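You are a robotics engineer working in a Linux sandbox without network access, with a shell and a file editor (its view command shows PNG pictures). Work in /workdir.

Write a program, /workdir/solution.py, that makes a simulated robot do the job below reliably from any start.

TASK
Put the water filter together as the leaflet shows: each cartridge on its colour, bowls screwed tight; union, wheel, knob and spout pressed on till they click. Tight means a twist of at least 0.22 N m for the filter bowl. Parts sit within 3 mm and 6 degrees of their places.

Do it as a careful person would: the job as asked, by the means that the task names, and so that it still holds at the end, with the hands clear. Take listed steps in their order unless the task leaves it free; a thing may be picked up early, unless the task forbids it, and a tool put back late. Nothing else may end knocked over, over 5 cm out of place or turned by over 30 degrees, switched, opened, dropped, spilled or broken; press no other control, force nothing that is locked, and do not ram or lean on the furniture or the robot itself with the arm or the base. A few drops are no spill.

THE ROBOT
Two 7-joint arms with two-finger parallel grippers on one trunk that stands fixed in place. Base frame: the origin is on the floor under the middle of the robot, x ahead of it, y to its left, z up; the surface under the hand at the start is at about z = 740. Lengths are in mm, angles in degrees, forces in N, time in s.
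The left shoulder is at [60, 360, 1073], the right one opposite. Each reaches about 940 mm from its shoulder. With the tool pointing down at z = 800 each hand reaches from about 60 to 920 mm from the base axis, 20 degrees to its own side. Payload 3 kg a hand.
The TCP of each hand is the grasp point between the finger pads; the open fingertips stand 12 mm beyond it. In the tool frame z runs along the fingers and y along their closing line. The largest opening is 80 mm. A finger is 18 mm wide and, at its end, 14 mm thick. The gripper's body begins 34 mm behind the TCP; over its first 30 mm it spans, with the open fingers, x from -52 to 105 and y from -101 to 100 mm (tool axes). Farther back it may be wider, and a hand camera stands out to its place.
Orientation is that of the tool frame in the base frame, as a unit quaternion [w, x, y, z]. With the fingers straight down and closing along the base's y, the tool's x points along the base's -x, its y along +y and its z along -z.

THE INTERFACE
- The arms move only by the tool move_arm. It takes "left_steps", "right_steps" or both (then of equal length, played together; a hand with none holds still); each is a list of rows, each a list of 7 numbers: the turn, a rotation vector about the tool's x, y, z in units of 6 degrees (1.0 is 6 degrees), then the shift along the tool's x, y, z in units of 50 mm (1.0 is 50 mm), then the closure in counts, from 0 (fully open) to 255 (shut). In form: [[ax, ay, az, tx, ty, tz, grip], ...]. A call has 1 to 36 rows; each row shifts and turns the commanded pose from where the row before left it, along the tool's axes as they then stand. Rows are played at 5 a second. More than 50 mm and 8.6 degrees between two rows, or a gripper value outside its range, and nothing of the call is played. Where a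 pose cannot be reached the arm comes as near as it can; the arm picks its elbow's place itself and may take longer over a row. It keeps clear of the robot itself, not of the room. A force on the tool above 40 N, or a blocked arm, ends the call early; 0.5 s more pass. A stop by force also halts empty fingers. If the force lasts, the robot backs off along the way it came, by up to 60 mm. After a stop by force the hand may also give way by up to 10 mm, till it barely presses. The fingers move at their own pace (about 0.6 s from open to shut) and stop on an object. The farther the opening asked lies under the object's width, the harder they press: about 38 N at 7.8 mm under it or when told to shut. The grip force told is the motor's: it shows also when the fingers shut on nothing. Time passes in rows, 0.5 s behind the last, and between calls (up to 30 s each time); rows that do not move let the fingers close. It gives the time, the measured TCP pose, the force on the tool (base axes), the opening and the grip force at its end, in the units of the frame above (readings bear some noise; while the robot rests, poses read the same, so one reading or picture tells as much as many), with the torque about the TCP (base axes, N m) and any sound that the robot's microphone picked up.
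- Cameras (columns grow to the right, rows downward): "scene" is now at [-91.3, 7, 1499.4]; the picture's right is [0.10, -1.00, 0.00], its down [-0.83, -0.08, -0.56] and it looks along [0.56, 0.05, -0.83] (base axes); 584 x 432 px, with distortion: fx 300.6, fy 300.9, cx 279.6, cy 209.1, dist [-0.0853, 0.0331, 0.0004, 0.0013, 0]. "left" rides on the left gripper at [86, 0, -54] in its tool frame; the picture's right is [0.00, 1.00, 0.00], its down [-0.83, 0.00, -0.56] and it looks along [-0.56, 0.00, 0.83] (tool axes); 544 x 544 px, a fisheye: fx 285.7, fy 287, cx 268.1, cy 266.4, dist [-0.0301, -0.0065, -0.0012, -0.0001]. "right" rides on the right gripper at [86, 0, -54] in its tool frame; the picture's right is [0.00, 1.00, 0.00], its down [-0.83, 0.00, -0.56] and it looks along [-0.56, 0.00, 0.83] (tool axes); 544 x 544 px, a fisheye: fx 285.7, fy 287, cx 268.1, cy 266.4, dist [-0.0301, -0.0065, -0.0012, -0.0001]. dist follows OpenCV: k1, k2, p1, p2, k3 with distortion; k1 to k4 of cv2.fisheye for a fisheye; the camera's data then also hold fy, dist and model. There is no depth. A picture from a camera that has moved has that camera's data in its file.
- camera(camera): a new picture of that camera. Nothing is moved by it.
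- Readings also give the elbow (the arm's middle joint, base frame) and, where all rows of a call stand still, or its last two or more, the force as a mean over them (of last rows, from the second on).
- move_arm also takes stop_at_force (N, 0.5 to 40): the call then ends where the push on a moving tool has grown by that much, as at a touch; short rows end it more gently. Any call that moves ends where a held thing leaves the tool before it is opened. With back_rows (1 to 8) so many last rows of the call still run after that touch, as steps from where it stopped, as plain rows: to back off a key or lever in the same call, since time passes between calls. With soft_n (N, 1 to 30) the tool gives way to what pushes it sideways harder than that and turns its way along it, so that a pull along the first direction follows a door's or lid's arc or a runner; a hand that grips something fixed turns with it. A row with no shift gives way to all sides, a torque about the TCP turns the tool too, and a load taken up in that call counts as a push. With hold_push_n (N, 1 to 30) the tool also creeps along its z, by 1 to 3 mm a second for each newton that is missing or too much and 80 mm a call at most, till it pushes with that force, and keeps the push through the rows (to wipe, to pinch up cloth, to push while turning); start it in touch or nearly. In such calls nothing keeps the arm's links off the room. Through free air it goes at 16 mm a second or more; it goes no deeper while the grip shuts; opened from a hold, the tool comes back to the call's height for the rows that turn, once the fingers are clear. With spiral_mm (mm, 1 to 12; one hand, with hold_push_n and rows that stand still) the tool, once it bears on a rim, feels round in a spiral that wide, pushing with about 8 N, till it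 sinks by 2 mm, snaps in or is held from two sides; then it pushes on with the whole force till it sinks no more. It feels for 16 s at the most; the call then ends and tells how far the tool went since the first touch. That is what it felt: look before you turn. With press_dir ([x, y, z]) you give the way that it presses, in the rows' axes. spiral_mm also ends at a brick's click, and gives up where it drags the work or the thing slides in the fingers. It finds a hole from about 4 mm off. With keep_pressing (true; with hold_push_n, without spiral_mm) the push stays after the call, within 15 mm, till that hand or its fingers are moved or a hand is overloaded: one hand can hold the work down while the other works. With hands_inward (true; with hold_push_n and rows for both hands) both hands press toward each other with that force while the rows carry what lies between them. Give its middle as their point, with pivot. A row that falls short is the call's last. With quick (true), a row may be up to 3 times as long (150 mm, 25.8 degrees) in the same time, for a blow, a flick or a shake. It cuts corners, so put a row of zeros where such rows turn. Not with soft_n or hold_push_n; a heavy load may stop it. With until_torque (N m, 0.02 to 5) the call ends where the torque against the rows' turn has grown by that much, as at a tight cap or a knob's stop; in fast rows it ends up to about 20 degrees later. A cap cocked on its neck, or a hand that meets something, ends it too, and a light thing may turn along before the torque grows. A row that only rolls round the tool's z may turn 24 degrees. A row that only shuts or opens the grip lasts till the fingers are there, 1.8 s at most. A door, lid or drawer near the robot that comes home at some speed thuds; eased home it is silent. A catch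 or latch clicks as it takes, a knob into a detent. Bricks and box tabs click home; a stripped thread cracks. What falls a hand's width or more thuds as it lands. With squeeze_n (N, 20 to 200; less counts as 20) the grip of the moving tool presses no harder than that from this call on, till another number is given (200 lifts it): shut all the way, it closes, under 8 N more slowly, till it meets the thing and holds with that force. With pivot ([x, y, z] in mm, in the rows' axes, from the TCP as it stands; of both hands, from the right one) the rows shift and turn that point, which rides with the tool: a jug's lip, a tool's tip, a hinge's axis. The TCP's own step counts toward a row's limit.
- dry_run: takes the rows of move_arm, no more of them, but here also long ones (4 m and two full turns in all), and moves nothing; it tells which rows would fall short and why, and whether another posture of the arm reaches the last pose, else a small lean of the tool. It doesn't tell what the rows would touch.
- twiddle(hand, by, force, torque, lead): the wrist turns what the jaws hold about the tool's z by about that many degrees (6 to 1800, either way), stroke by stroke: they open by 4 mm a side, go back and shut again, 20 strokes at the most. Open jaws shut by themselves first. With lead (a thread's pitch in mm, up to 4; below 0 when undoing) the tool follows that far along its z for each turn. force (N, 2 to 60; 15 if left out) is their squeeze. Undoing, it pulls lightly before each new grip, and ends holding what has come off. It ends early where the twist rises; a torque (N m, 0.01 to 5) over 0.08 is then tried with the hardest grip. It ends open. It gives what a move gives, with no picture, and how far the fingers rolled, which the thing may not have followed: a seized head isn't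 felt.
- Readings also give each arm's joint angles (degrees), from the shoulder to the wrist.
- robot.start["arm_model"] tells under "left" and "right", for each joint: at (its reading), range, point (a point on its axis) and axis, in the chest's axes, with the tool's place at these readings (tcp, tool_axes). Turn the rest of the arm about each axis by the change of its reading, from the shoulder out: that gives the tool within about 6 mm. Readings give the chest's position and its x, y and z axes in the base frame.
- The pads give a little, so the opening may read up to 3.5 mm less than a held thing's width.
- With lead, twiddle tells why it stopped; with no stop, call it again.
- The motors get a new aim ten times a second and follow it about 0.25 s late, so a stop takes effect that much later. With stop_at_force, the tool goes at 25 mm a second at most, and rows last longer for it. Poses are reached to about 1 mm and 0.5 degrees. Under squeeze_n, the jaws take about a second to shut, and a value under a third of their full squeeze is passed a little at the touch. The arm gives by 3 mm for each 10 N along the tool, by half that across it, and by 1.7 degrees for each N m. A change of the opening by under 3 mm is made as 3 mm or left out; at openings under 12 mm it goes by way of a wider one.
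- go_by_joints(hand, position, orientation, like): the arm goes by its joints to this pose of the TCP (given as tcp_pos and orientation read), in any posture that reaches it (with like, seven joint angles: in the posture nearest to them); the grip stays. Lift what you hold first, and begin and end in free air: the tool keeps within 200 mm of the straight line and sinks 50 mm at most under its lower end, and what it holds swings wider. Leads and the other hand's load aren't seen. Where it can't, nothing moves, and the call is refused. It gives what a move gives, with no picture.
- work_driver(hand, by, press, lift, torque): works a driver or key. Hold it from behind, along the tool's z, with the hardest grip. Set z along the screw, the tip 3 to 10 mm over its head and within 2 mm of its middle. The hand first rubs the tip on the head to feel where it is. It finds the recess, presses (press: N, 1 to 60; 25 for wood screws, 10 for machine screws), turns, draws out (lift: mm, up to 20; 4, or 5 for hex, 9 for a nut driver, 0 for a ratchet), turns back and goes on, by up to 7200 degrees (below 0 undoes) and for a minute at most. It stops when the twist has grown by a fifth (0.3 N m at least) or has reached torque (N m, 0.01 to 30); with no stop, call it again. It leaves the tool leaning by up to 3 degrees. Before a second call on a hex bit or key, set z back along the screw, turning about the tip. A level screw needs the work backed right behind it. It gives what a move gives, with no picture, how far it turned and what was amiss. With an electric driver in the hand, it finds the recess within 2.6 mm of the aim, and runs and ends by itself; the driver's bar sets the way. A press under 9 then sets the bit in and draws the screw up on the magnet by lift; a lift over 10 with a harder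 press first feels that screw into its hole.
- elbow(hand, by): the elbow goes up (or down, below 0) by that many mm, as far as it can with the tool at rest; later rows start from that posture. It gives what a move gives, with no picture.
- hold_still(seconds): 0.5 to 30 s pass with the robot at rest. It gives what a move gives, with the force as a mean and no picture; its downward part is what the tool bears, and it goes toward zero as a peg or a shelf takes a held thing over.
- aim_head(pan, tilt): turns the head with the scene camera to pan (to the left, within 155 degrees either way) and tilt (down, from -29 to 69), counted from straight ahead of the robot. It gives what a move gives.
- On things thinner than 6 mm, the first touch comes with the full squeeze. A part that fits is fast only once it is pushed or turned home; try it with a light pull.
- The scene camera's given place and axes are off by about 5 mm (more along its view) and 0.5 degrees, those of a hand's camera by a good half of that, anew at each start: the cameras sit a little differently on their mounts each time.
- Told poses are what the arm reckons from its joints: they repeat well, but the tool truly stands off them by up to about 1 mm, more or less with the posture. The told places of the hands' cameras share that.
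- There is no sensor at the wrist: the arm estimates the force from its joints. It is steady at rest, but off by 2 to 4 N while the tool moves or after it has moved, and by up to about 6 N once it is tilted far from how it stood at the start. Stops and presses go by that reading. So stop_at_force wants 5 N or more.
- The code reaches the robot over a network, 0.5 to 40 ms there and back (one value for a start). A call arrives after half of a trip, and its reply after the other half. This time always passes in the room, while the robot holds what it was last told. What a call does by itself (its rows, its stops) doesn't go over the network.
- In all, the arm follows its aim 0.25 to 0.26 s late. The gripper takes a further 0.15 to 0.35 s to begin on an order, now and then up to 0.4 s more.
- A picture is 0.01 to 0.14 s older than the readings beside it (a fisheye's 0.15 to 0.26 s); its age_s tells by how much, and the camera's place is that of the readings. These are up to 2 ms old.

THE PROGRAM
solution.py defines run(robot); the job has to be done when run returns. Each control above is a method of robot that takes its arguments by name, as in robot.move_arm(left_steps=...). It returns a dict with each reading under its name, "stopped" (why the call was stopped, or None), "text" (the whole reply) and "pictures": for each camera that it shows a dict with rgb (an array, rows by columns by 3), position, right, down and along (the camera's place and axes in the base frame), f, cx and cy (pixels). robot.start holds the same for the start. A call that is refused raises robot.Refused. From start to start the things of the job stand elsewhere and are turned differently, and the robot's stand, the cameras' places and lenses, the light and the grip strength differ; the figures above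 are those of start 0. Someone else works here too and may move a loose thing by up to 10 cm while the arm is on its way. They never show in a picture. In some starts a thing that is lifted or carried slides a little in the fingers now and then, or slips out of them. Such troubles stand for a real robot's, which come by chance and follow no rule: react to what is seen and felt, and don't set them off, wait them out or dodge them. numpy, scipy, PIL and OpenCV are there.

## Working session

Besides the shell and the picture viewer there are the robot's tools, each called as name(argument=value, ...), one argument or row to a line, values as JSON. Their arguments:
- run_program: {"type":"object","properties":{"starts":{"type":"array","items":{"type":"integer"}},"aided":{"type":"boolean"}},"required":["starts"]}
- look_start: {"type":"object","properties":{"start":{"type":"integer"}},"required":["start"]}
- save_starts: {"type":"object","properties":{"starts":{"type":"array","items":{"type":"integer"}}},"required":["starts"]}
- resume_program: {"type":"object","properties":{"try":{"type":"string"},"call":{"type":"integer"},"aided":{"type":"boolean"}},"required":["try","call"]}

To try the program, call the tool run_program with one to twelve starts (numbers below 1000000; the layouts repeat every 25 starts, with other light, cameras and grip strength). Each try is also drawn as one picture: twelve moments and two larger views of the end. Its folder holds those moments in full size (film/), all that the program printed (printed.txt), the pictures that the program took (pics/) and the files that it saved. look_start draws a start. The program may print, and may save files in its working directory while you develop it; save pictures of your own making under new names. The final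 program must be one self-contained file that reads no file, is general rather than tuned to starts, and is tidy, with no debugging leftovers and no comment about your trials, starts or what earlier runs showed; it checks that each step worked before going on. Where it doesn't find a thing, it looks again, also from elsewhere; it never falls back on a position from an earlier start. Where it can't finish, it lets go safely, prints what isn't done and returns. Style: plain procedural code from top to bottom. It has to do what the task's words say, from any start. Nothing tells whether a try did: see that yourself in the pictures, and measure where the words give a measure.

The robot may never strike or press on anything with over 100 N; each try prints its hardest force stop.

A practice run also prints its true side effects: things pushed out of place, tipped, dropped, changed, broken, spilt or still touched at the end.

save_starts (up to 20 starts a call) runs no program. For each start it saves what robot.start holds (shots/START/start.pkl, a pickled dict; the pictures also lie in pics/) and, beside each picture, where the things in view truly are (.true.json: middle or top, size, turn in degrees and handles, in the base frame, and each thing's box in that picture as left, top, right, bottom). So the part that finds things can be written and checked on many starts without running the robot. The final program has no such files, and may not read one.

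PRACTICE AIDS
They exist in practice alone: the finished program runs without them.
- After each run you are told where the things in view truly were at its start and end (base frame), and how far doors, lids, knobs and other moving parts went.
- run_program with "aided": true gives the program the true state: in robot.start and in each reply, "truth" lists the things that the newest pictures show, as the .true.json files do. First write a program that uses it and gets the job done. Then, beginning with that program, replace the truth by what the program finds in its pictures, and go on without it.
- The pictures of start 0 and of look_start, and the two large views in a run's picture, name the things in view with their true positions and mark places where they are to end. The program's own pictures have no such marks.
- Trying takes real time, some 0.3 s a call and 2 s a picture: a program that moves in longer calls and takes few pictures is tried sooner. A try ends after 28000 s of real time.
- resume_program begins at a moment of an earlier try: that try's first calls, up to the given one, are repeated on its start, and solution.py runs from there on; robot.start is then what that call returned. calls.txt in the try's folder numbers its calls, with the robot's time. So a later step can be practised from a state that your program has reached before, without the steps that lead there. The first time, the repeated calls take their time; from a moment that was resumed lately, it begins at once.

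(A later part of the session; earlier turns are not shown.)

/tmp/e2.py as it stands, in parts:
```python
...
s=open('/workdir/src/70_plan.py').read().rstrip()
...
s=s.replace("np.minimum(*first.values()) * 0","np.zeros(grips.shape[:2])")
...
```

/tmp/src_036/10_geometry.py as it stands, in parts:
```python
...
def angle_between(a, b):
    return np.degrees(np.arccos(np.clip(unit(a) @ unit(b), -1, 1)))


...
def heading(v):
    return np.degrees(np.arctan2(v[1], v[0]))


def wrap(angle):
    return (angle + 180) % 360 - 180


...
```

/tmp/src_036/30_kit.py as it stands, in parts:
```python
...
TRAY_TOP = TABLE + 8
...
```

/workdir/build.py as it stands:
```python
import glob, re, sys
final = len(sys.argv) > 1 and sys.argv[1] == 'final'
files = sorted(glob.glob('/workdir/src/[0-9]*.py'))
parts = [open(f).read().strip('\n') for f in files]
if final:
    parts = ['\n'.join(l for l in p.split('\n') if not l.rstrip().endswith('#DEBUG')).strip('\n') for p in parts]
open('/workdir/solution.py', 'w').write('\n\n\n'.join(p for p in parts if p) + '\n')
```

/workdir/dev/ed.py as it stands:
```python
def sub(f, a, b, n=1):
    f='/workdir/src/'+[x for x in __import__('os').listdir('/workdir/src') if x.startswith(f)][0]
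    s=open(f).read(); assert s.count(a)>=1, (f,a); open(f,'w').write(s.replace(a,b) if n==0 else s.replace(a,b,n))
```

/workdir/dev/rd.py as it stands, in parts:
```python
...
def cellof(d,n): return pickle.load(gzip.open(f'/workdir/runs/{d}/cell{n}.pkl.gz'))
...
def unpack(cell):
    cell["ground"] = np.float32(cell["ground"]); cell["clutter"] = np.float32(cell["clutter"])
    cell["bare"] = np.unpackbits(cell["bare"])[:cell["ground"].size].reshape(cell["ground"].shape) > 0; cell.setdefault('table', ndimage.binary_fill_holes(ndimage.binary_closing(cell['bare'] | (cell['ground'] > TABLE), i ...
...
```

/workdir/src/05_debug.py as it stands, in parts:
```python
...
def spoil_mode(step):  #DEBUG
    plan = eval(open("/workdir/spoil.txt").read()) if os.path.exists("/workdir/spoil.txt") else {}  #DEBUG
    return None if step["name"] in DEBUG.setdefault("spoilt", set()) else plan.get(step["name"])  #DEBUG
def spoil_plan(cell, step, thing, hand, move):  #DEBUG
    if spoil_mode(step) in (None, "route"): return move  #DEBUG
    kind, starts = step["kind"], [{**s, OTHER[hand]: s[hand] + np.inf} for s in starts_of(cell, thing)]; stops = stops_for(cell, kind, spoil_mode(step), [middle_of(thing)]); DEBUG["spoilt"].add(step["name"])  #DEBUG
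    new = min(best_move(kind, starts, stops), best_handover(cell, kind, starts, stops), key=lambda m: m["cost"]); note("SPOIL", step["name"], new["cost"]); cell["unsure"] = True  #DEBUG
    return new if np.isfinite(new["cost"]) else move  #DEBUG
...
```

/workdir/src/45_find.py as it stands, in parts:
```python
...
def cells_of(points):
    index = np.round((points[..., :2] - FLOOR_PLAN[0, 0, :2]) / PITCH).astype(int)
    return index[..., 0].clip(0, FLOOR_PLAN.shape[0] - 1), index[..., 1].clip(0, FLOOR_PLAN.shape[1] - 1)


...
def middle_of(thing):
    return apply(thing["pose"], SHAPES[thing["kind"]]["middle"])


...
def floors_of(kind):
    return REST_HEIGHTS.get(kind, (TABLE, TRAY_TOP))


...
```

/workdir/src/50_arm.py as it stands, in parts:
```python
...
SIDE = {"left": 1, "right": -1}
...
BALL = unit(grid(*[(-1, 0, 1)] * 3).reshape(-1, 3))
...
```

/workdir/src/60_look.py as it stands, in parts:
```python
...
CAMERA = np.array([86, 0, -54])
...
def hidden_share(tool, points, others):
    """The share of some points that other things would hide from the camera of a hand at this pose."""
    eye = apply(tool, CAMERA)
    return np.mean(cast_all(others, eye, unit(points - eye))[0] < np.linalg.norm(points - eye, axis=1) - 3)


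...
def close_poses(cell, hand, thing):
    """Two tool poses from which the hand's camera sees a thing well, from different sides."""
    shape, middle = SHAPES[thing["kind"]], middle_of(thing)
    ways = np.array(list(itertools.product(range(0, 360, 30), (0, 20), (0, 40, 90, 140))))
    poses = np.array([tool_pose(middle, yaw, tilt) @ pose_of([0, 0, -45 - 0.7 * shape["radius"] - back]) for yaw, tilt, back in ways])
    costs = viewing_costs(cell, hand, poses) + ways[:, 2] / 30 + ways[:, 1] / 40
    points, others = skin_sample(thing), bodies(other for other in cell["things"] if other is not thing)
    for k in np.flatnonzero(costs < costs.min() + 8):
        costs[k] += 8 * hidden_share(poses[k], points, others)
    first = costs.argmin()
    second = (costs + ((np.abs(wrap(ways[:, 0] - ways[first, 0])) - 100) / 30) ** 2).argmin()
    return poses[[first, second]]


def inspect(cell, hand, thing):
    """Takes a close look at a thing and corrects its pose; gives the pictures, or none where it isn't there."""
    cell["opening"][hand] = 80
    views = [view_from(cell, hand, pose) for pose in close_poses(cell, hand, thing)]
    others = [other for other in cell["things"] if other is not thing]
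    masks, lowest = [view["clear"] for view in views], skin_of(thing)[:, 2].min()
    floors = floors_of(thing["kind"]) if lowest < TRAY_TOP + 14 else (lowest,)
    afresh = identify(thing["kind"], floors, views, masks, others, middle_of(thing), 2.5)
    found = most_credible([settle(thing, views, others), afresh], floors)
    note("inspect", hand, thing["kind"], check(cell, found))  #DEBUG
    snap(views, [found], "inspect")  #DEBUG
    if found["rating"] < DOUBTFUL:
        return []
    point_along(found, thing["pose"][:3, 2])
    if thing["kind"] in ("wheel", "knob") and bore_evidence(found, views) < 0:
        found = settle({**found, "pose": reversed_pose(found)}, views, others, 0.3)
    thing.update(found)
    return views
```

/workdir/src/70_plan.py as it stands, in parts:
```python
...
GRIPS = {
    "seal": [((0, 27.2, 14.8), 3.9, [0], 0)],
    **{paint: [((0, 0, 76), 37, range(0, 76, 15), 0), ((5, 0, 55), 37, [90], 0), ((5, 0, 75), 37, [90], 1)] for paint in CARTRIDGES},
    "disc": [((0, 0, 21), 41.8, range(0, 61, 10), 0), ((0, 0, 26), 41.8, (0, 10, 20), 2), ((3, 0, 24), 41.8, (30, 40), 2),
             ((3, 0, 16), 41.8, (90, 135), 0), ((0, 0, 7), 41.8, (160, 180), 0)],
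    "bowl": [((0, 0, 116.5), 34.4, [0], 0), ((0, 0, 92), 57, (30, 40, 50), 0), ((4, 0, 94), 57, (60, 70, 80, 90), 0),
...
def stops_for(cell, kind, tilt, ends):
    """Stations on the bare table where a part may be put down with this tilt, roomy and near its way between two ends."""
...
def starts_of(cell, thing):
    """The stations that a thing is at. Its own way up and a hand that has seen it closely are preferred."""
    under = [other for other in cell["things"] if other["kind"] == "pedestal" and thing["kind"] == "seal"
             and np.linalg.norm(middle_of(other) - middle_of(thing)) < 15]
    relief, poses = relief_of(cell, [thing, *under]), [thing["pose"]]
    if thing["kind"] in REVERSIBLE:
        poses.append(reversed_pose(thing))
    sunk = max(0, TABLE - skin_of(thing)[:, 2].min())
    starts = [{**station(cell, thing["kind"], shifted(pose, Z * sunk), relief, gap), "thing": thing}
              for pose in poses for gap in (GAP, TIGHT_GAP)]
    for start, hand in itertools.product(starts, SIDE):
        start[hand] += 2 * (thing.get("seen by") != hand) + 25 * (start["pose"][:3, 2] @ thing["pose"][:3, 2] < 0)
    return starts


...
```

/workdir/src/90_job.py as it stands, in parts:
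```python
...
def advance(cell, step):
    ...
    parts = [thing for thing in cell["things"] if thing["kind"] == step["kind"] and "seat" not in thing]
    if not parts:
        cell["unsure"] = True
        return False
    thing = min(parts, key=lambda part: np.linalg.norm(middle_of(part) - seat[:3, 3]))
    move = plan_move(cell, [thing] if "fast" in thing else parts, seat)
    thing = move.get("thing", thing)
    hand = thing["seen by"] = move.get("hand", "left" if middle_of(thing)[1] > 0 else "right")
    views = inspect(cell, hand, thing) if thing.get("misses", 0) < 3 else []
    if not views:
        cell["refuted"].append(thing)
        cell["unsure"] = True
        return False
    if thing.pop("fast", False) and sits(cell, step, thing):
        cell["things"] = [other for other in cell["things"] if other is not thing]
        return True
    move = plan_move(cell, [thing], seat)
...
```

```bash
cd /workdir; cat src/50_arm.py src/55_room.py; cat src/30_kit.py
```

```text
# ---------------------------------------------------------------------------
# The arms: what they reach, and plain moves.
# ---------------------------------------------------------------------------

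SIDE = {"left": 1, "right": -1}
OTHER = {"left": "right", "right": "left"}
EASY_ROLL = -45.0
TWISTED = 120.0
BALL = unit(grid(*[(-1, 0, 1)] * 3).reshape(-1, 3))


def tool_pose(place, yaw=0.0, tilt=0.0):
    """Fingers down, the camera behind them as seen along the yaw; a positive tilt points them back under it."""
    return pose_of(place, turn(Z * yaw) @ turn(Y * tilt) @ DOWN)


def lean_and_yaw(rotation):
    lean = turn_onto(-Z, rotation[:, 2])
    return turn_vector(lean), heading(lean.T @ rotation[:, 1]) - 90


def arm_chain(model, angles):
    """Joint axes, joint points and the tool's axes and place, for many sets of joint angles at once."""
    rotation, origin = np.tile(np.eye(3), (len(angles), 1, 1)), np.tile(model["chest"], (len(angles), 1))
    axes, points = [], []
    for axis, point, change in zip(model["axis"], model["point"], (angles - model["at"]).T):
        axes.append(rotation @ axis)
        points.append(origin + rotation @ point)
        rotation = turn(axes[-1] * change[:, None]) @ rotation
        origin = points[-1] - rotation @ point
    return np.stack(axes, 1), np.stack(points, 1), rotation @ model["tool_axes"].T, origin + rotation @ model["tcp"]


def postures(model, poses):
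    """For each tool pose: joint angles with the elbow up, their strain (infinite out of reach) and points round the forearm."""
    poses, side = np.asarray(poses), model["side"]
    offset = poses[:, :3, 3] - 200 * poses[:, :3, 2] - model["shoulder"]
    bearing = heading(offset.T)
    yaw = heading((poses[:, :2, 1] - poses[:, :2, 2] * (poses[:, 2, 1] / (poses[:, 2, 2] - 1))[:, None]).T) - 90
    angles = np.tile([0.0, 20, 0, 110, 0, 50, 0], (len(poses), 1))
    angles[:, 0], angles[:, 6] = -side * bearing, EASY_ROLL + wrap(side * (yaw - bearing) - EASY_ROLL)
    low, high = model["range"].T
    for _ in range(30):
        axes, points, rotation, place = arm_chain(model, angles)
        error = np.hstack([(poses[:, :3, 3] - place) / 6, turn_vector(poses[:, :3, :3] @ rotation.transpose(0, 2, 1))])
        jacobian = np.dstack([np.cross(axes, place[:, None] - points) * np.radians(1 / 6), axes]).transpose(0, 2, 1)
        ease = 0.5 * (np.maximum(low + 15 - angles, 0) - np.maximum(angles - high + 15, 0)) - angles * [0, 0, 0.2, 0, 0, 0, 0]
        wanted = error - np.einsum("nij,nj->ni", jacobian, ease)
        solved = np.linalg.solve(jacobian @ jacobian.transpose(0, 2, 1) + 1e-4 * np.eye(6), wanted[..., None])[..., 0]
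        step = ease + np.einsum("nij,ni->nj", jacobian, solved)
        angles = np.clip(angles + step / np.maximum(1, np.abs(step).max(1, keepdims=True) / 15), low + 2, high - 2)
    room = np.minimum(angles - low, high - angles)
    strain = (np.maximum(1 - room / [30, 25, 30, 25, 50, 35, 55], 0) ** 2).sum(1) * 4 + (angles[:, 2] / 45) ** 2
    strain += (np.maximum(340 - np.linalg.norm(points[:, 6, :2] - model["shoulder"][:2] * [1, -1], axis=1), 0) / 25) ** 2
    links = [np.linspace(points[:, 3], points[:, 5] + across * axes[:, 5], 6, axis=1) for across in (-70, 70)]
    forearm = np.concatenate([*links, points[:, 5:]], 1)[:, :, None] + 57 * BALL
    reached = (np.abs(error).max(1) < 0.3) & (np.abs(angles[:, 4]) < TWISTED)
    return angles, np.where(reached, strain, np.inf), forearm.reshape(len(poses), -1, 3)


def command(cell, name, **arguments):
    try:
        reply = getattr(cell["robot"], name)(**arguments)
    except cell["robot"].Refused as refusal:
        reply = {"stopped": f"fell short: {refusal}"}
    cell["reading"].update(reply)
    cell["clicks"] += "snap" in str(reply.get("heard"))
    DEBUG["calls"] = DEBUG.get("calls", 0) + 1  #DEBUG
    if reply.get("heard") or (reply["stopped"] and "changed by as much" not in reply["stopped"]): note("   !", name, reply.get("heard"), reply["stopped"])  #DEBUG
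    return reply


def tool_of(cell, hand):
    w, x, y, z = cell["reading"][hand + "_orientation"]
    return pose_of(cell["reading"][hand + "_tcp_pos"], Rotation.from_quat([x, y, z, w]).as_matrix())


def line(start, end, pace=40.0):
    """The poses of a straight move, at most `pace` mm apart."""
    twist, shift = turn_vector(end[:3, :3] @ start[:3, :3].T), end[:3, 3] - start[:3, 3]
    count = int(max(np.linalg.norm(shift) / pace, np.linalg.norm(twist) / 8)) + 1
    return [pose_of(start[:3, 3] + shift * share, turn(twist * share) @ start[:3, :3]) for share in np.arange(1, count + 1) / count]


def sweep(model, start, roll, end):
    """The poses of a move round the shoulder; the wrist turns from its roll the way that keeps it off its stops."""
    ends = []
    for pose in (start, end):
        offset = pose[:3, 3] - model["shoulder"]
        lean, yaw = lean_and_yaw(pose[:3, :3])
        ends.append(np.array([np.hypot(*offset[:2]), heading(offset), offset[2], yaw, *lean]))
    change = ends[1] - ends[0]
    unwound = model["side"] * (postures(model, [end])[0][0, 6] - roll) + change[1]
    change[3] = unwound + wrap(change[3] - unwound)
    length = np.linalg.norm([change[0], np.radians(change[1]) * max(ends[0][0], ends[1][0]), change[2]])
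    count = int(max(length / 42, (abs(change[3]) + np.linalg.norm(change[4:])) / 8)) + 1
    return [pose_of(model["shoulder"] + turn(Z * bearing) @ [radius, 0, height], turn(lean) @ turn(Z * yaw) @ DOWN)
            for radius, bearing, height, yaw, *lean in ends[0] + np.outer(np.arange(1, count + 1) / count, change)]


def in_reach(cell, hand, path):
    """The path, with the tool leaning back toward the shoulder wherever it would not reach otherwise."""
    model, load, leans, eased = cell["arms"][hand], cell["held"][hand], (0, 1.5, 3, 5, 8, 12, 17), []
    for pose in path:
        if np.linalg.norm(apply(pose, [0, 0, -200]) - model["shoulder"]) > 770:
            pivot = (pose @ load["grasp"] if load else pose)[:3, 3]
            axis = unit(np.cross(pose[:3, 3] - model["shoulder"], Z))
            options = [nudged(pose, np.r_[0, 0, 0, lean * axis], pivot) for lean in leans]
            pose = options[np.isfinite(postures(model, options)[1]).argmax()]
        eased += line(eased[-1] if eased else tool_of(cell, hand), pose, 48)
    return eased


def rows_along(cell, hand, path):
    closure = float(np.clip(255 * (1 - cell["opening"][hand] / 80), 0, 255))
    steps = [inverse(a) @ b for a, b in zip([tool_of(cell, hand), *path], path)]
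    return [[*(turn_vector(step[:3, :3]) / 6).tolist(), *(step[:3, 3] / 50).tolist(), closure] for step in steps]


def follow(cell, hand, path, rest=0, **options):
    """Plays a path of tool poses, and rests at its end for some rows; tells what stopped it, if anything."""
    path = list(path) + [path[-1]] * rest
    calls = -(-len(path) // 36)
    for part in np.array_split(np.array(path), calls):
        stopped = command(cell, "move_arm", **{hand + "_steps": rows_along(cell, hand, list(part))}, **options)["stopped"]
        left = inverse(tool_of(cell, hand)) @ part[-1]
        if not stopped and "hold_push_n" not in options and max(np.linalg.norm(left[:3, 3]) / 2, np.linalg.norm(turn_vector(left[:3, :3]))) > 6:
            stopped = "fell short"
            note("   ! short", hand, left[:3, 3], turn_vector(left[:3, :3]), part[-1][:3, 3], cell["reading"][hand + "_joint angles"], cell["reading"]["text"][-200:].replace("\n", " "))  #DEBUG
        if stopped:
            return stopped
    return ""


def arm_models(start):
    models = {}
    for hand, side in SIDE.items():
        model = {key: np.array(value, float) for key, value in start["arm_model"][hand].items()}
        chest = np.array(start["chest position"], float)
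        models[hand] = {**model, "side": side, "chest": chest, "shoulder": chest + model["point"][0]}
    return models


# ---------------------------------------------------------------------------
# The room as a map of heights, and moves that keep above it.
# ---------------------------------------------------------------------------

MARGINS = PITCH * np.arange(9)
HEADROOM = 20.0
ELBOWROOM = 38.0
PARKING = {"left": tool_pose([320, 680, 1130], 10), "right": tool_pose([380, -560, 1130], -10)}


def height_map(things):
    heights = np.zeros(FLOOR_PLAN.shape[:2], np.float32)
    for points in map(skin_of, things):
        np.maximum.at(heights, cells_of(points), points[:, 2])
    return cv2.morphologyEx(heights, cv2.MORPH_CLOSE, np.ones((5, 5), np.uint8))


def relief_of(cell, apart=()):
    """The heights of the room without some things, once for each margin kept round what stands on the ground."""
    levels = [np.maximum(height_map(thing for thing in cell["things"] if not among(thing, apart)), cell["clutter"])]
    for k in range(1, len(MARGINS)):
        levels.append(cv2.dilate(levels[-1], cv2.getStructuringElement((cv2.MORPH_RECT, cv2.MORPH_CROSS)[k % 2], (3, 3))) + PITCH / 2)
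    return np.maximum(np.array(levels), cell["ground"])


def swept_boxes(shut, opened):
    """The hand's boxes, with the fingers all through their way between two openings."""
    return [(np.minimum(a[0], b[0]), np.maximum(a[1], b[1]), a[2]) for a, b in zip(hand_boxes(shut), hand_boxes(opened))]


@functools.cache
def hand_skin(shut, opened):
    """Points on the fingers, and points on the rest of the hand."""
    boxes = swept_boxes(shut, opened)
    return [make_shape([], part)["skin"][:, :3] for part in (boxes[:6], boxes[6:])]


def clearances(relief, poses, points, sunk):
    """For each tool pose, sunk a little, the margin that these points of the hand keep; below 0 where they meet the room."""
    found = []
    for pose in poses:
        placed = apply(pose, points) - sunk * Z
        rows, columns = cells_of(placed)
        near = relief[-1][rows, columns] > placed[:, 2]
        found.append((relief[:, rows[near], columns[near]] <= placed[near, 2]).all(1).sum())
    return PITCH * (np.array(found) - 1)


def arm_costs(cell, hand, poses, relief):
    """For each tool pose, the strain on the arm, and more where its forearm comes close to the room."""
    _, strain, forearms = postures(cell["arms"][hand], poses)
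    return strain + np.clip((relief[-1][cells_of(forearms)] - forearms[..., 2]).max(1) + 10, 0, 40)


def at_least(pose, height):
    return shifted(pose, Z * max(0, height - pose[2, 3]))


def safe_height(cell, hand, poses):
    """The height of the TCP at which the hand and its load pass over everything at these poses."""
    load = cell["held"][hand]
    points = hand_skin(cell["opening"][hand], max(cell["opening"][hand], round(cell["reading"][hand + "_width"])))
    points = np.vstack(points + ([apply(load["grasp"], SHAPES[load["kind"]]["skin"][:, :3])] if load else []))
    heights = relief_of(cell)[-1]
    placed = [apply(pose, points) for pose in poses]
    return HEADROOM + max(pose[2, 3] + (heights[cells_of(own)] - own[:, 2]).max() for pose, own in zip(poses, placed))


def route(cell, hand, goal, extra=0):
    """A path up as far as needed, across, and straight down to the goal."""
    model, start, roll = cell["arms"][hand], tool_of(cell, hand), cell["reading"][hand + "_joint angles"][6]
    height = safe_height(cell, hand, [start, *sweep(model, start, roll, goal)]) + extra
    up, over = at_least(start, height), at_least(goal, height)
    return in_reach(cell, hand, line(start, up) + sweep(model, up, roll, over) + line(over, shifted(goal, Z * extra)))


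def unwind(cell, hand):
    """Brings an arm that has wound itself up back to its usual posture, in the free air where it parks."""
    rest = PARKING[hand]
    follow(cell, hand, route(cell, hand, rest))
    note("   ! unwind", hand, cell["reading"][hand + "_joint angles"])  #DEBUG
    command(cell, "go_by_joints", hand=hand, position=rest[:3, 3].tolist(), like=postures(cell["arms"][hand], [rest])[0][0].tolist(),
            orientation=np.roll(Rotation.from_matrix(rest[:3, :3]).as_quat(), 1).tolist())


def take_route(cell, hand, goal, rest=0):
    """Takes a hand to the goal; after a knock it keeps higher, and the room has to be surveyed again."""
    angles = np.abs(cell["reading"][hand + "_joint angles"])
    if angles[2] > 90 or angles[4] > TWISTED + 10:
        unwind(cell, hand)
    elif angles[2] > 30:
        command(cell, "elbow", hand=hand, by=150)
    stopped = follow(cell, hand, route(cell, hand, goal), rest)
    if "short" in stopped:
        unwind(cell, hand)
        follow(cell, hand, route(cell, hand, goal), rest)
    elif "force" in stopped or "blocked" in stopped:
        cell["unsure"] = True
        follow(cell, hand, route(cell, hand, goal, 70), rest)


def park(cell, hand):
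    if np.linalg.norm(tool_of(cell, hand)[:3, 3] - PARKING[hand][:3, 3]) > 30:
        take_route(cell, hand, PARKING[hand])


def travel(cell, hand, goal, rest=0):
    park(cell, OTHER[hand])
    take_route(cell, hand, goal, rest)


def arm_skins(cell, hand, poses):
    """For each tool pose, points on the open hand and round the forearm."""
    skin = np.vstack(hand_skin(80, 80))[::5]
    return [np.vstack([apply(pose, skin), forearm]) for pose, forearm in zip(poses, postures(cell["arms"][hand], poses)[2])]


def near_arm(cell, hand, poses, other_arm):
    """For each tool pose, whether the arm would come close to the other one, which is given as a tree of points."""
    return np.array([other_arm.query(skin, distance_upper_bound=ELBOWROOM)[0].min() < ELBOWROOM for skin in arm_skins(cell, hand, poses)])


# ---------------------------------------------------------------------------
# The kit. Each part stands along its z, with its origin under its middle.
# ---------------------------------------------------------------------------

TABLE = 740.0
TRAY_TOP = TABLE + 8
PLATE = 35.2
NECKS = [(-92, 30), (0, 30), (92, 30)]
INLET, WHEEL_PIN, KNOB_PIN, SOCKET = (-123.9, -42), (-46, -42), (46, -42), (123.9, -42)
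CARTRIDGES = ["cream", "black", "orange"]
TRAY = (320, 240)
FIXTURES = [("holder", -125, -60)] + [(kind, x, y) for kind, y in (("pedestal", -72), ("holder", 6)) for x in (-55, 30, 115)]
SPOUT_STAND = pose_of([-60, -50, 0], turn(Z * -90))
KEYED = ("union", "spout")
REVERSIBLE = (*CARTRIDGES, "strainer")

# The leaflet's steps in their order: what goes where on the base.
STEPS = [{"name": name, "kind": kind, "seat": pose_of([*spot, height])} for name, kind, spot, height in [
    *((f"seal {k + 1}", "seal", neck, PLATE) for k, neck in enumerate(NECKS)),
    *((f"{paint} cartridge", paint, neck, PLATE) for paint, neck in zip(CARTRIDGES, NECKS)),
    *((f"disc {k + 1}", "disc", neck, PLATE + 72.6) for k, neck in enumerate(NECKS)),
    *((f"bowl {k + 1}", "bowl", neck, 40) for k, neck in enumerate(NECKS)),
    ("strainer", "strainer", INLET, PLATE), ("union", "union", INLET, 46.3),
    ("wheel", "wheel", WHEEL_PIN, 41.3), ("knob", "knob", KNOB_PIN, 41.3), ("spout", "spout", SOCKET, 40)]]

# How far above its seat a part meets what takes it, and how far above its seat it is let go at the most.
ENTRIES = {"seal": (18, 21), **{paint: (25.5, 4) for paint in CARTRIDGES}, "disc": (12.5, 4), "bowl": (13.5, 9),
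           "strainer": (22, 12), "union": (11, 7), "wheel": (10.5, 6), "knob": (10.5, 6), "spout": (20, 10)}


def box(low, high, paint):
    return np.array(low, float), np.array(high, float), paint


def base_shape():
    flush, lathes = PLATE + 0.1, []
    for (x, y), paint in zip(NECKS, CARTRIDGES):
        lathes.append(lathe("white", [(24.35, PLATE), (24.35, 53.2), (20.4, 53.2), (20.4, flush, paint), (6, flush),
                                      (6, 58), (3.4, 60.6), (0, 60.6)], (x, y, 0)))
        lathes.append(lathe("white", [(7, flush), (5.8, flush, paint), (0, flush)], (x - 8, y - 40, 0)))
    lathes.append(lathe("white", [(18, PLATE), (16.7, PLATE, "red"), (16.7, 46.6), (12.95, 46.6, "white"), (12.95, 57.2),
                                  (7.3, 57.2), (7.3, PLATE)], (*INLET, 0)))
    for pin, paint in ((WHEEL_PIN, "green"), (KNOB_PIN, "blue")):
        lathes.append(lathe("white", [(12, PLATE), (10.85, PLATE, paint), (10.85, 40.85), (3.85, 40.85, "grey"),
                                      (3.85, 51.7), (0, 51.7)], (*pin, 0)))
    lathes.append(lathe("metal", [(11.6, PLATE), (11.6, 60), (6.85, 60), (6.85, PLATE)], (*SOCKET, 0)))
    return make_shape(lathes, [box((-150, -70, 0), (150, 70, PLATE - 0.1), "white")])


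def cap(paint, radius, height, chamfer):
    return lathe(paint, [(0, 0), (radius, 0), (radius, height - 0.7 * chamfer), (radius - 1.2 * chamfer, height), (0, height)])


def cartridge_shape(paint):
    return make_shape([lathe(paint, [(7.5, 0), (18.5, 0), (18.5, 1.4, "white"), (18.5, 7.4, paint), (18.5, 77.6, "white"),
                                     (18.5, 83.6, paint), (18.5, 85), (7.5, 85), (7.5, 0)])])


def spout_shape():
    rise = [(0, -29.5 + 29.5 * np.cos(a), 95.5 + 29.5 * np.sin(a)) for a in np.radians(np.arange(0, 91, 15))]
    fall = [(0, -47 + 15 * np.cos(a), 110 + 15 * np.sin(a)) for a in np.radians(np.arange(90, 181, 22.5))]
    foot = lathe("metal", [(0, 0), (4.7, 0), (4.7, 20.5), (9, 20.5), (9, 39.8), (4.9, 39.8)])
    mouth = lathe("metal", [(4.9, 0), (4.9, 17.5), (0, 17.5)], fall[-1], -Z)
    return make_shape([foot, mouth] + pipe("metal", np.array([(0, 0, 39.8), *rise, *fall]), 4.9))


def fixture(kind, x=0, y=0):
    profile = [(28, 0), (28, 8), (22.6, 8), (22.6, 10.7), (0, 10.7)] if kind == "pedestal" else [(10.3, 0), (10.3, 13), (6.6, 13), (6.6, 0)]
    return lathe("mat", profile, (x, y, 0))


def leaflet_shape():
    corners = np.array([(6, -210, 0), (306, -210, 0), (306, 210, 0), (6, 210, 0), (6, -210, 0)], float)
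    return make_shape(pipe("white", corners, 0.2), [box((0, -210, -1), (306, 210, 0), "white")], spacing=6)


SHAPES = {
    "base": base_shape(),
    "leaflet": leaflet_shape(),
    "holder": make_shape([fixture("holder")]),
    "pedestal": make_shape([fixture("pedestal")]),
    "fixtures": make_shape([fixture(*entry) for entry in FIXTURES]),
    "seal": make_shape([lathe("black", [(25.2, 0), (29.1, 0), (29.1, 4.9), (25.2, 4.9), (25.2, 0)])]),
    **{paint: cartridge_shape(paint) for paint in CARTRIDGES},
    "disc": make_shape([lathe("grey", [(0, 0), (6, 0), (6, 12.4), (20.9, 12.4), (20.9, 20.8), (18.8, 22), (0, 22)])]),
    "bowl": make_shape([lathe("blue", [(25.6, 0), (28.4, 0), (28.4, 18), (25.6, 18), (25.6, 0)]),
                        lathe("glass", [(28.5, 18), (28.5, 93)]),
                        lathe("blue", [(0, 93), (28.4, 93), (28.4, 98.5), (17.2, 98.5), (17.2, 114.4), (0, 114.4)])]),
    "strainer": make_shape([lathe("metal", [(0, 0), (6.7, 0), (6.7, 32.8), (0, 32.8)])]),
    "union": make_shape([cap("red", 16.9, 31.5, 2.8),
                         lathe("red", [(5.4, 16), (5.4, 26), (4.4, 34), (0, 34)], (0, 0, 23), -X)]),
    "wheel": make_shape([cap("green", 15.9, 17, 1.5)]),
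    "knob": make_shape([cap("blue", 12.6, 23.5, 1.5)]),
    "spout": spout_shape(),
}


def hand_boxes(width):
    """The gripper in its tool frame: fingers first, then body, connector, camera and wrist."""
    half = width / 2
    fingers = [box((-9, half, -6), (9, half + 14, 12), "black"), box((-10.5, half + 5, -14), (10.5, half + 20, -6), "white"),
               box((-10.5, half + 10, -35), (10.5, half + 27, -14), "white")]
    fingers += [box((low[0], -high[1], low[2]), (high[0], -low[1], high[2]), paint) for low, high, paint in fingers]
    return fingers + [box((-20, -102, -60), (20, 102, -34), "white"), box((-27, -102, -115), (27, 102, -60), "white"),
                      box((-54, -18, -80), (-20, 18, -43), "black"), box((70, -18, -84), (109, 18, -47), "black"),
                      box((27, -8, -100), (80, 8, -68), "black"), box((-46, -46, -270), (46, 46, -100), "white"),
                      box((-85, -85, -162), (0, 0, -116), "white")]


def hand_shape(width, count=None):
    return {"faces": np.zeros((0, 11)), "boxes": hand_boxes(width)[:count], "middle": np.zeros(3), "radius": 1e4}
```

```bash
cd /workdir; cat > /tmp/e.py <<'EOF'
from ed import sub
sub('60', '''    ways = np.array(list(itertools.product(range(0, 360, 30), (0, 20), (0, 40, 90, 140))))''',
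'''    ways = np.array(list(itertools.product(range(0, 360, 30), (0, 20, -15), (0, 40, 90, 140))))''')
sub('60', '''ways[:, 2] / 30 + ways[:, 1] / 40''', '''ways[:, 2] / 30 + np.abs(ways[:, 1]) / 30''')
sub('60', '''    for k in np.flatnonzero(costs < costs.min() + 8):
        costs[k] += 8 * hidden_share(poses[k], points, others)
    first = costs.argmin()
    second = (costs + ((np.abs(wrap(ways[:, 0] - ways[first, 0])) - 100) / 30) ** 2).argmin()
    return poses[[first, second]]
''', '''    for k in np.flatnonzero(np.isfinite(costs)):
        costs[k] += 8 * hidden_share(poses[k], points, others)
    sights = poses[:, :3] @ [*CAMERA, 1] - middle
    pairs = np.add.outer(costs, costs) + (np.maximum(55 - angle_between(sights[:, None], sights), 0) / 15) ** 2
    pairs += np.abs(wrap(np.subtract.outer(ways[:, 0], ways[:, 0]))) / 150
    return poses[list(np.unravel_index(pairs.argmin(), pairs.shape))]
''')
sub('60', '''    floors = floors_of(thing["kind"]) if lowest < TRAY_TOP + 14 else (lowest,)
''', '''    grounds = cell["ground"][cells_of(middle_of(thing) + 45 * BALL)]
    floors = [floor for floor in floors_of(thing["kind"]) if min(floor, TRAY_TOP) in grounds] if lowest < TRAY_TOP + 14 else [lowest]
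''')
sub('70', '''        start[hand] += 2 * (thing.get("seen by") != hand) + 25''', '''        start[hand] += 2 * thing.get("looks", 1) ** 2 * (thing.get("seen by") != hand) + 25''')
sub('90', '''    views = inspect(cell, hand, thing) if''', '''    thing["looks"] = thing.get("looks", 0) + 1
    views = inspect(cell, hand, thing) if''')
sub('05', '''stops = stops_for(cell, kind, spoil_mode(step), [middle_of(thing)])''', '''stops = stops_for(cell, kind, spoil_mode(step), [cell["base"]["pose"][:3, 3], middle_of(thing) * [1, 0.5, 1]])''')
EOF
cd dev; python - < /tmp/e.py; cd ..; cat src/10_geometry.py | sed -n 1,80p | grep -n "def angle_between" -A6; cat dev/t_drop.py; cat dev/p2.sh; cat dev/rd.py
```

```text
33:def angle_between(a, b):
34-    return np.degrees(np.arccos(np.clip(unit(a) @ unit(b), -1, 1)))
35-
36-
37-def turn_onto(a, b):
38-    """The shortest rotation that takes direction a to direction b."""
39-    axis = np.cross(a, b)
from rd import *
d=sys.argv[1].split('/')[-1]; rng=np.random.default_rng(int(d[-2:]))
def show(m):
    if not np.isfinite(m['cost']): return 'NONE'
    return f"{m['hand'][0]}{m['cost']:.0f}L{angle_between(m['grip'][:3,2],-Z):.0f}"+(f"H{angle_between(m['taken'][0][:3,2],-Z):.0f}" if 'meeting' in m else '' if m['seats'] else f"t{tilt_of(m['to']):.0f}")
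for n,kind,tilts in ((6,'disc',(180,180,90,37)),(12,'strainer',(90,90)),(13,'union',(180,180,90,90,90)),(14,'wheel',(180,90,90)),(15,'knob',(180,90,90)),(16,'spout',(90,)*6)):
    out=[]; t0=time.time()
    for tilt in tilts:
        cell=unpack(cellof(d,n)); cell['missed']=[]; seat=cell['base']['pose']@STEPS[n]['seat']
        cell['things']=[t for t in cell['things'] if t['kind']!=kind or 'seat' in t]
        room=distance_to(relief_of(cell)[0]>TRAY_TOP+1)
        while True:
            p=np.array([rng.uniform(340,640),rng.uniform(-350,350)+cell['base']['pose'][1,3],0])
            if room[cells_of(p)]>SHAPES[kind]['radius']*.8: break
        spin={'spout':rng.choice([0,180]),'union':rng.choice([110,-110,110,-110])}.get(kind,0)
        R=turn(Z*rng.uniform(0,360))@turn(Y*tilt)@turn(Z*spin); t={'kind':kind,'pose':pose_of(p-R@SHAPES[kind]['middle'],R)}
        s=skin_of(t); t['pose']=shifted(t['pose'],Z*(cell['ground'][cells_of(s)]-s[:,2]).max()); cell['things'].append(t); o=[]
        for k in range(3):
            m=plan_move(cell,[t],seat); o.append(show(m))
            if not np.isfinite(m['cost']):
                st=starts_of(cell,t); print(' ',kind,tilt,middle_of(t).round(),t['pose'][:3,2].round(1),[round(min(x[h].min() for h in SIDE),1) for x in st])
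                if k==0:
                    import planim; im=planim.plan_im(cell,box=(250,750,-450,550),sc=1); c=((550-middle_of(t)[1])/2,(750-middle_of(t)[0])/2); cv2.circle(im,(int(c[0]),int(c[1])),22,(255,255,255),1); Image.fromarray(im).save(f'/tmp/d_{d[-2:]}_{kind}{len(out)}.png')
                q=plan_nudge(cell,t); o.append(f"n{q['cost']:.0f}")
                if np.isfinite(q['cost']): t['pose']=shifted(t['pose'],NUDGE*q['way']); continue
                break
            t['pose']=m['to']
            if m['seats']: break
        out.append(f"{tilt}:"+','.join(o))
    print(d[-2:],kind,round(time.time()-t0),' '.join(out),flush=True)
# run a script over run dirs on two cores
export OMP_NUM_THREADS=1 OPENBLAS_NUM_THREADS=1; cd /workdir/dev; S=$1; shift
printf '%s\n' "$@" | xargs -P2 -I{} sh -c "python $S {} > {}/$(basename $S .py).txt 2>&1"
for d in "$@"; do cat $d/$(basename $S .py).txt; done
from lib import *
import gzip
def cellof(d,n): return pickle.load(gzip.open(f'/workdir/runs/{d}/cell{n}.pkl.gz'))
def pics(d,a=1,b=9999): return [f for f in sorted(glob.glob(f'/workdir/runs/{d}/pics/*.png'),key=num) if a<=num(f)<=b and 'scene' not in f]
def num(f): return int(f.split('/')[-1].split('_')[0])
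def near(d,p,a=1,b=9999,dist=200):
    out=[]
    for f in pics(d,a,b):
        j=json.load(open(f.replace('.png','.json'))); r=np.array(p)-j['position']
        if np.linalg.norm(r)<dist and angle_between(r,j['along'])<35: out.append(f)
    return out
def anycell(d): return pickle.load(gzip.open(sorted(glob.glob(f'/workdir/runs/{d}/cell[1-9S]*.pkl.gz'))[0]))
def views(d,fs,w=80,m=None):
    f=f'/workdir/runs/{d}/mounts.pkl'; m=m or (pickle.load(open(f,'rb')) if os.path.exists(f) else anycell(d)['mounts']); V=[]
    for f in fs:
        h='left' if 'left' in f else 'right'; v=loadview(f,m[h],w); v['hand']=h; add_paints(v); V.append(v)
    return V
def truth_of(d):
    t=json.load(open(glob.glob(f'/workdir/shots/{int(d.split("start")[1])%25}/pics/*scene*.true.json')[0])); return t['things']
def unpack(cell):
    cell["ground"] = np.float32(cell["ground"]); cell["clutter"] = np.float32(cell["clutter"])
    cell["bare"] = np.unpackbits(cell["bare"])[:cell["ground"].size].reshape(cell["ground"].shape) > 0; cell.setdefault('table', ndimage.binary_fill_holes(ndimage.binary_closing(cell['bare'] | (cell['ground'] > TABLE), iterations=5))); return cell
def first_survey(d):
    """views of the first survey, calibrated (cached)"""
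    fs=pics(d)[:38]; f=f'/workdir/runs/{d}/mounts.pkl'
    if glob.glob(f'/workdir/runs/{d}/cell[1-9S]*.pkl.gz'): m=anycell(d)['mounts']
    elif os.path.exists(f): m=pickle.load(open(f,'rb'))
    else:
        t=truth_of(d)[0]; B=pose_of([*t['centre'][:2],TABLE],turn(Z*t['yaw'])); m={}
        for h,a in (('left',8),('right',23)): m[h]=calibrate([loadview(x) for x in fs[a:a+6]],B)[0]
        pickle.dump(m,open(f,'wb'))
    return views(d,fs[:8]+fs[14:23]+fs[29:],m=m)
```

```bash
cd /workdir; cat > /tmp/e.py <<'EOF'
from ed import sub
sub('60', '''    sights = poses[:, :3] @ [*CAMERA, 1] - middle
    pairs = np.add.outer(costs, costs) + (np.maximum(55 - angle_between(sights[:, None], sights), 0) / 15) ** 2
    pairs += np.abs(wrap(np.subtract.outer(ways[:, 0], ways[:, 0]))) / 150
''', '''    sights = poses[:, :3] @ [*CAMERA, 1] - middle
    parallax, turning = np.array([angle_between(sights, sight) for sight in sights]), wrap(np.subtract.outer(ways[:, 0], ways[:, 0]))
    pairs = np.add.outer(costs, costs) + (np.maximum(55 - parallax, 0) / 15) ** 2 + np.abs(turning) / 150
''')
EOF
cd dev; python - < /tmp/e.py; cat > t_close.py <<'EOF'
from rd import *
for d,n in (('036_start42',15),('036_start43',0),('036_start45',9)):
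    cell=unpack(cellof(d,n if n else 1)); out=[]
    for t in cell['things']:
        if t['kind'] in GRIPS and 'seat' not in t:
            for h in SIDE:
                m=middle_of(t)
                if SIDE[h]*m[1]<-200: continue
                t0=time.time(); P=close_poses(cell,h,t); s=P[:,:3]@[*CAMERA,1]-m
                out.append(f"{t['kind']}/{h[0]} p{angle_between(s[0],s[1]):.0f} e{angle_between(s,Z).round().astype(int).tolist()} d{np.linalg.norm(s,axis=1).round().astype(int).tolist()} y{abs(wrap(heading(P[0][:3,1])-heading(P[1][:3,1]))):.0f} {time.time()-t0:.1f}s")
    print(d,' | '.join(out))
EOF
python t_close.py
```

```text
036_start42 knob/r p35 e[3, 34] d[219, 266] y120 0.1s | spout/r p50 e[10, 45] d[174, 174] y120 0.1s
036_start43 bowl/r p53 e[31, 31] d[168, 168] y120 0.1s | bowl/r p53 e[31, 31] d[168, 168] y120 0.1s | bowl/r p55 e[46, 11] d[168, 168] y150 0.1s | orange/l p56 e[48, 33] d[158, 158] y90 0.1s | union/l p59 e[15, 50] d[148, 148] y120 0.1s | cream/l p56 e[33, 33] d[158, 158] y120 0.1s | black/l p56 e[33, 33] d[158, 158] y120 0.1s | seal/l p48 e[35, 35] d[148, 148] y90 0.1s | seal/l p48 e[35, 35] d[148, 148] y90 0.1s | wheel/r p38 e[17, 34] d[142, 267] y90 0.1s | knob/l p64 e[38, 38] d[141, 141] y120 0.1s | knob/r p64 e[38, 38] d[141, 141] y120 0.1s | disc/l p50 e[37, 37] d[145, 145] y90 0.1s | disc/l p47 e[37, 17] d[145, 145] y120 0.1s | disc/l p56 e[29, 37] d[178, 145] y120 0.1s | spout/r p50 e[10, 45] d[174, 174] y120 0.1s | strainer/l p54 e[52, 17] d[142, 142] y90 0.1s
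036_start45 bowl/l p53 e[31, 31] d[168, 168] y120 0.1s | bowl/r p53 e[31, 31] d[168, 168] y120 0.1s | bowl/r p53 e[31, 31] d[168, 168] y120 0.1s | bowl/r p53 e[31, 31] d[168, 168] y120 0.1s | union/l p59 e[15, 50] d[148, 148] y120 0.1s | wheel/l p51 e[37, 37] d[142, 142] y90 0.1s | wheel/r p51 e[37, 37] d[142, 142] y90 0.1s | knob/l p51 e[38, 38] d[141, 141] y90 0.1s | knob/r p51 e[38, 38] d[141, 141] y90 0.1s | spout/r p51 e[30, 30] d[174, 174] y120 0.1s | strainer/l p61 e[37, 52] d[142, 142] y90 0.1s
```

```bash
cd /workdir; cat > /tmp/e.py <<'EOF'
from ed import sub
sub('05', '''plan = eval(open("/workdir/spoil.txt").read()) if os.path.exists("/workdir/spoil.txt") else {}''', '''plan = eval(open("/workdir/spoil.txt").read()).get(int(os.getcwd().split("start")[-1].split("_")[0].split("/")[0]), {}) if os.path.exists("/workdir/spoil.txt") else {}''')
EOF
cd dev; python - < /tmp/e.py; cd ..; cat > spoil.txt <<'EOF'
{50: {"wheel":180, "knob":180, "spout": 90}, 52: {"disc 3":180, "knob":"route"}, 53: {"union":"route", "spout":"route"}, 54: {"wheel":"route", "bowl 3":"route"}}
EOF
python build.py; python -c "import ast;ast.parse(open('solution.py').read())"; ls runs | tail -4; ls resume.txt stop.txt; df -h /workdir | tail -1
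```

```text
036_start45
036_start46
037_start43
038_start42
/dev/vda        252G  3.2G   79G   4% /
ls: cannot access 'resume.txt': No such file or directory
ls: cannot access 'stop.txt': No such file or directory
```

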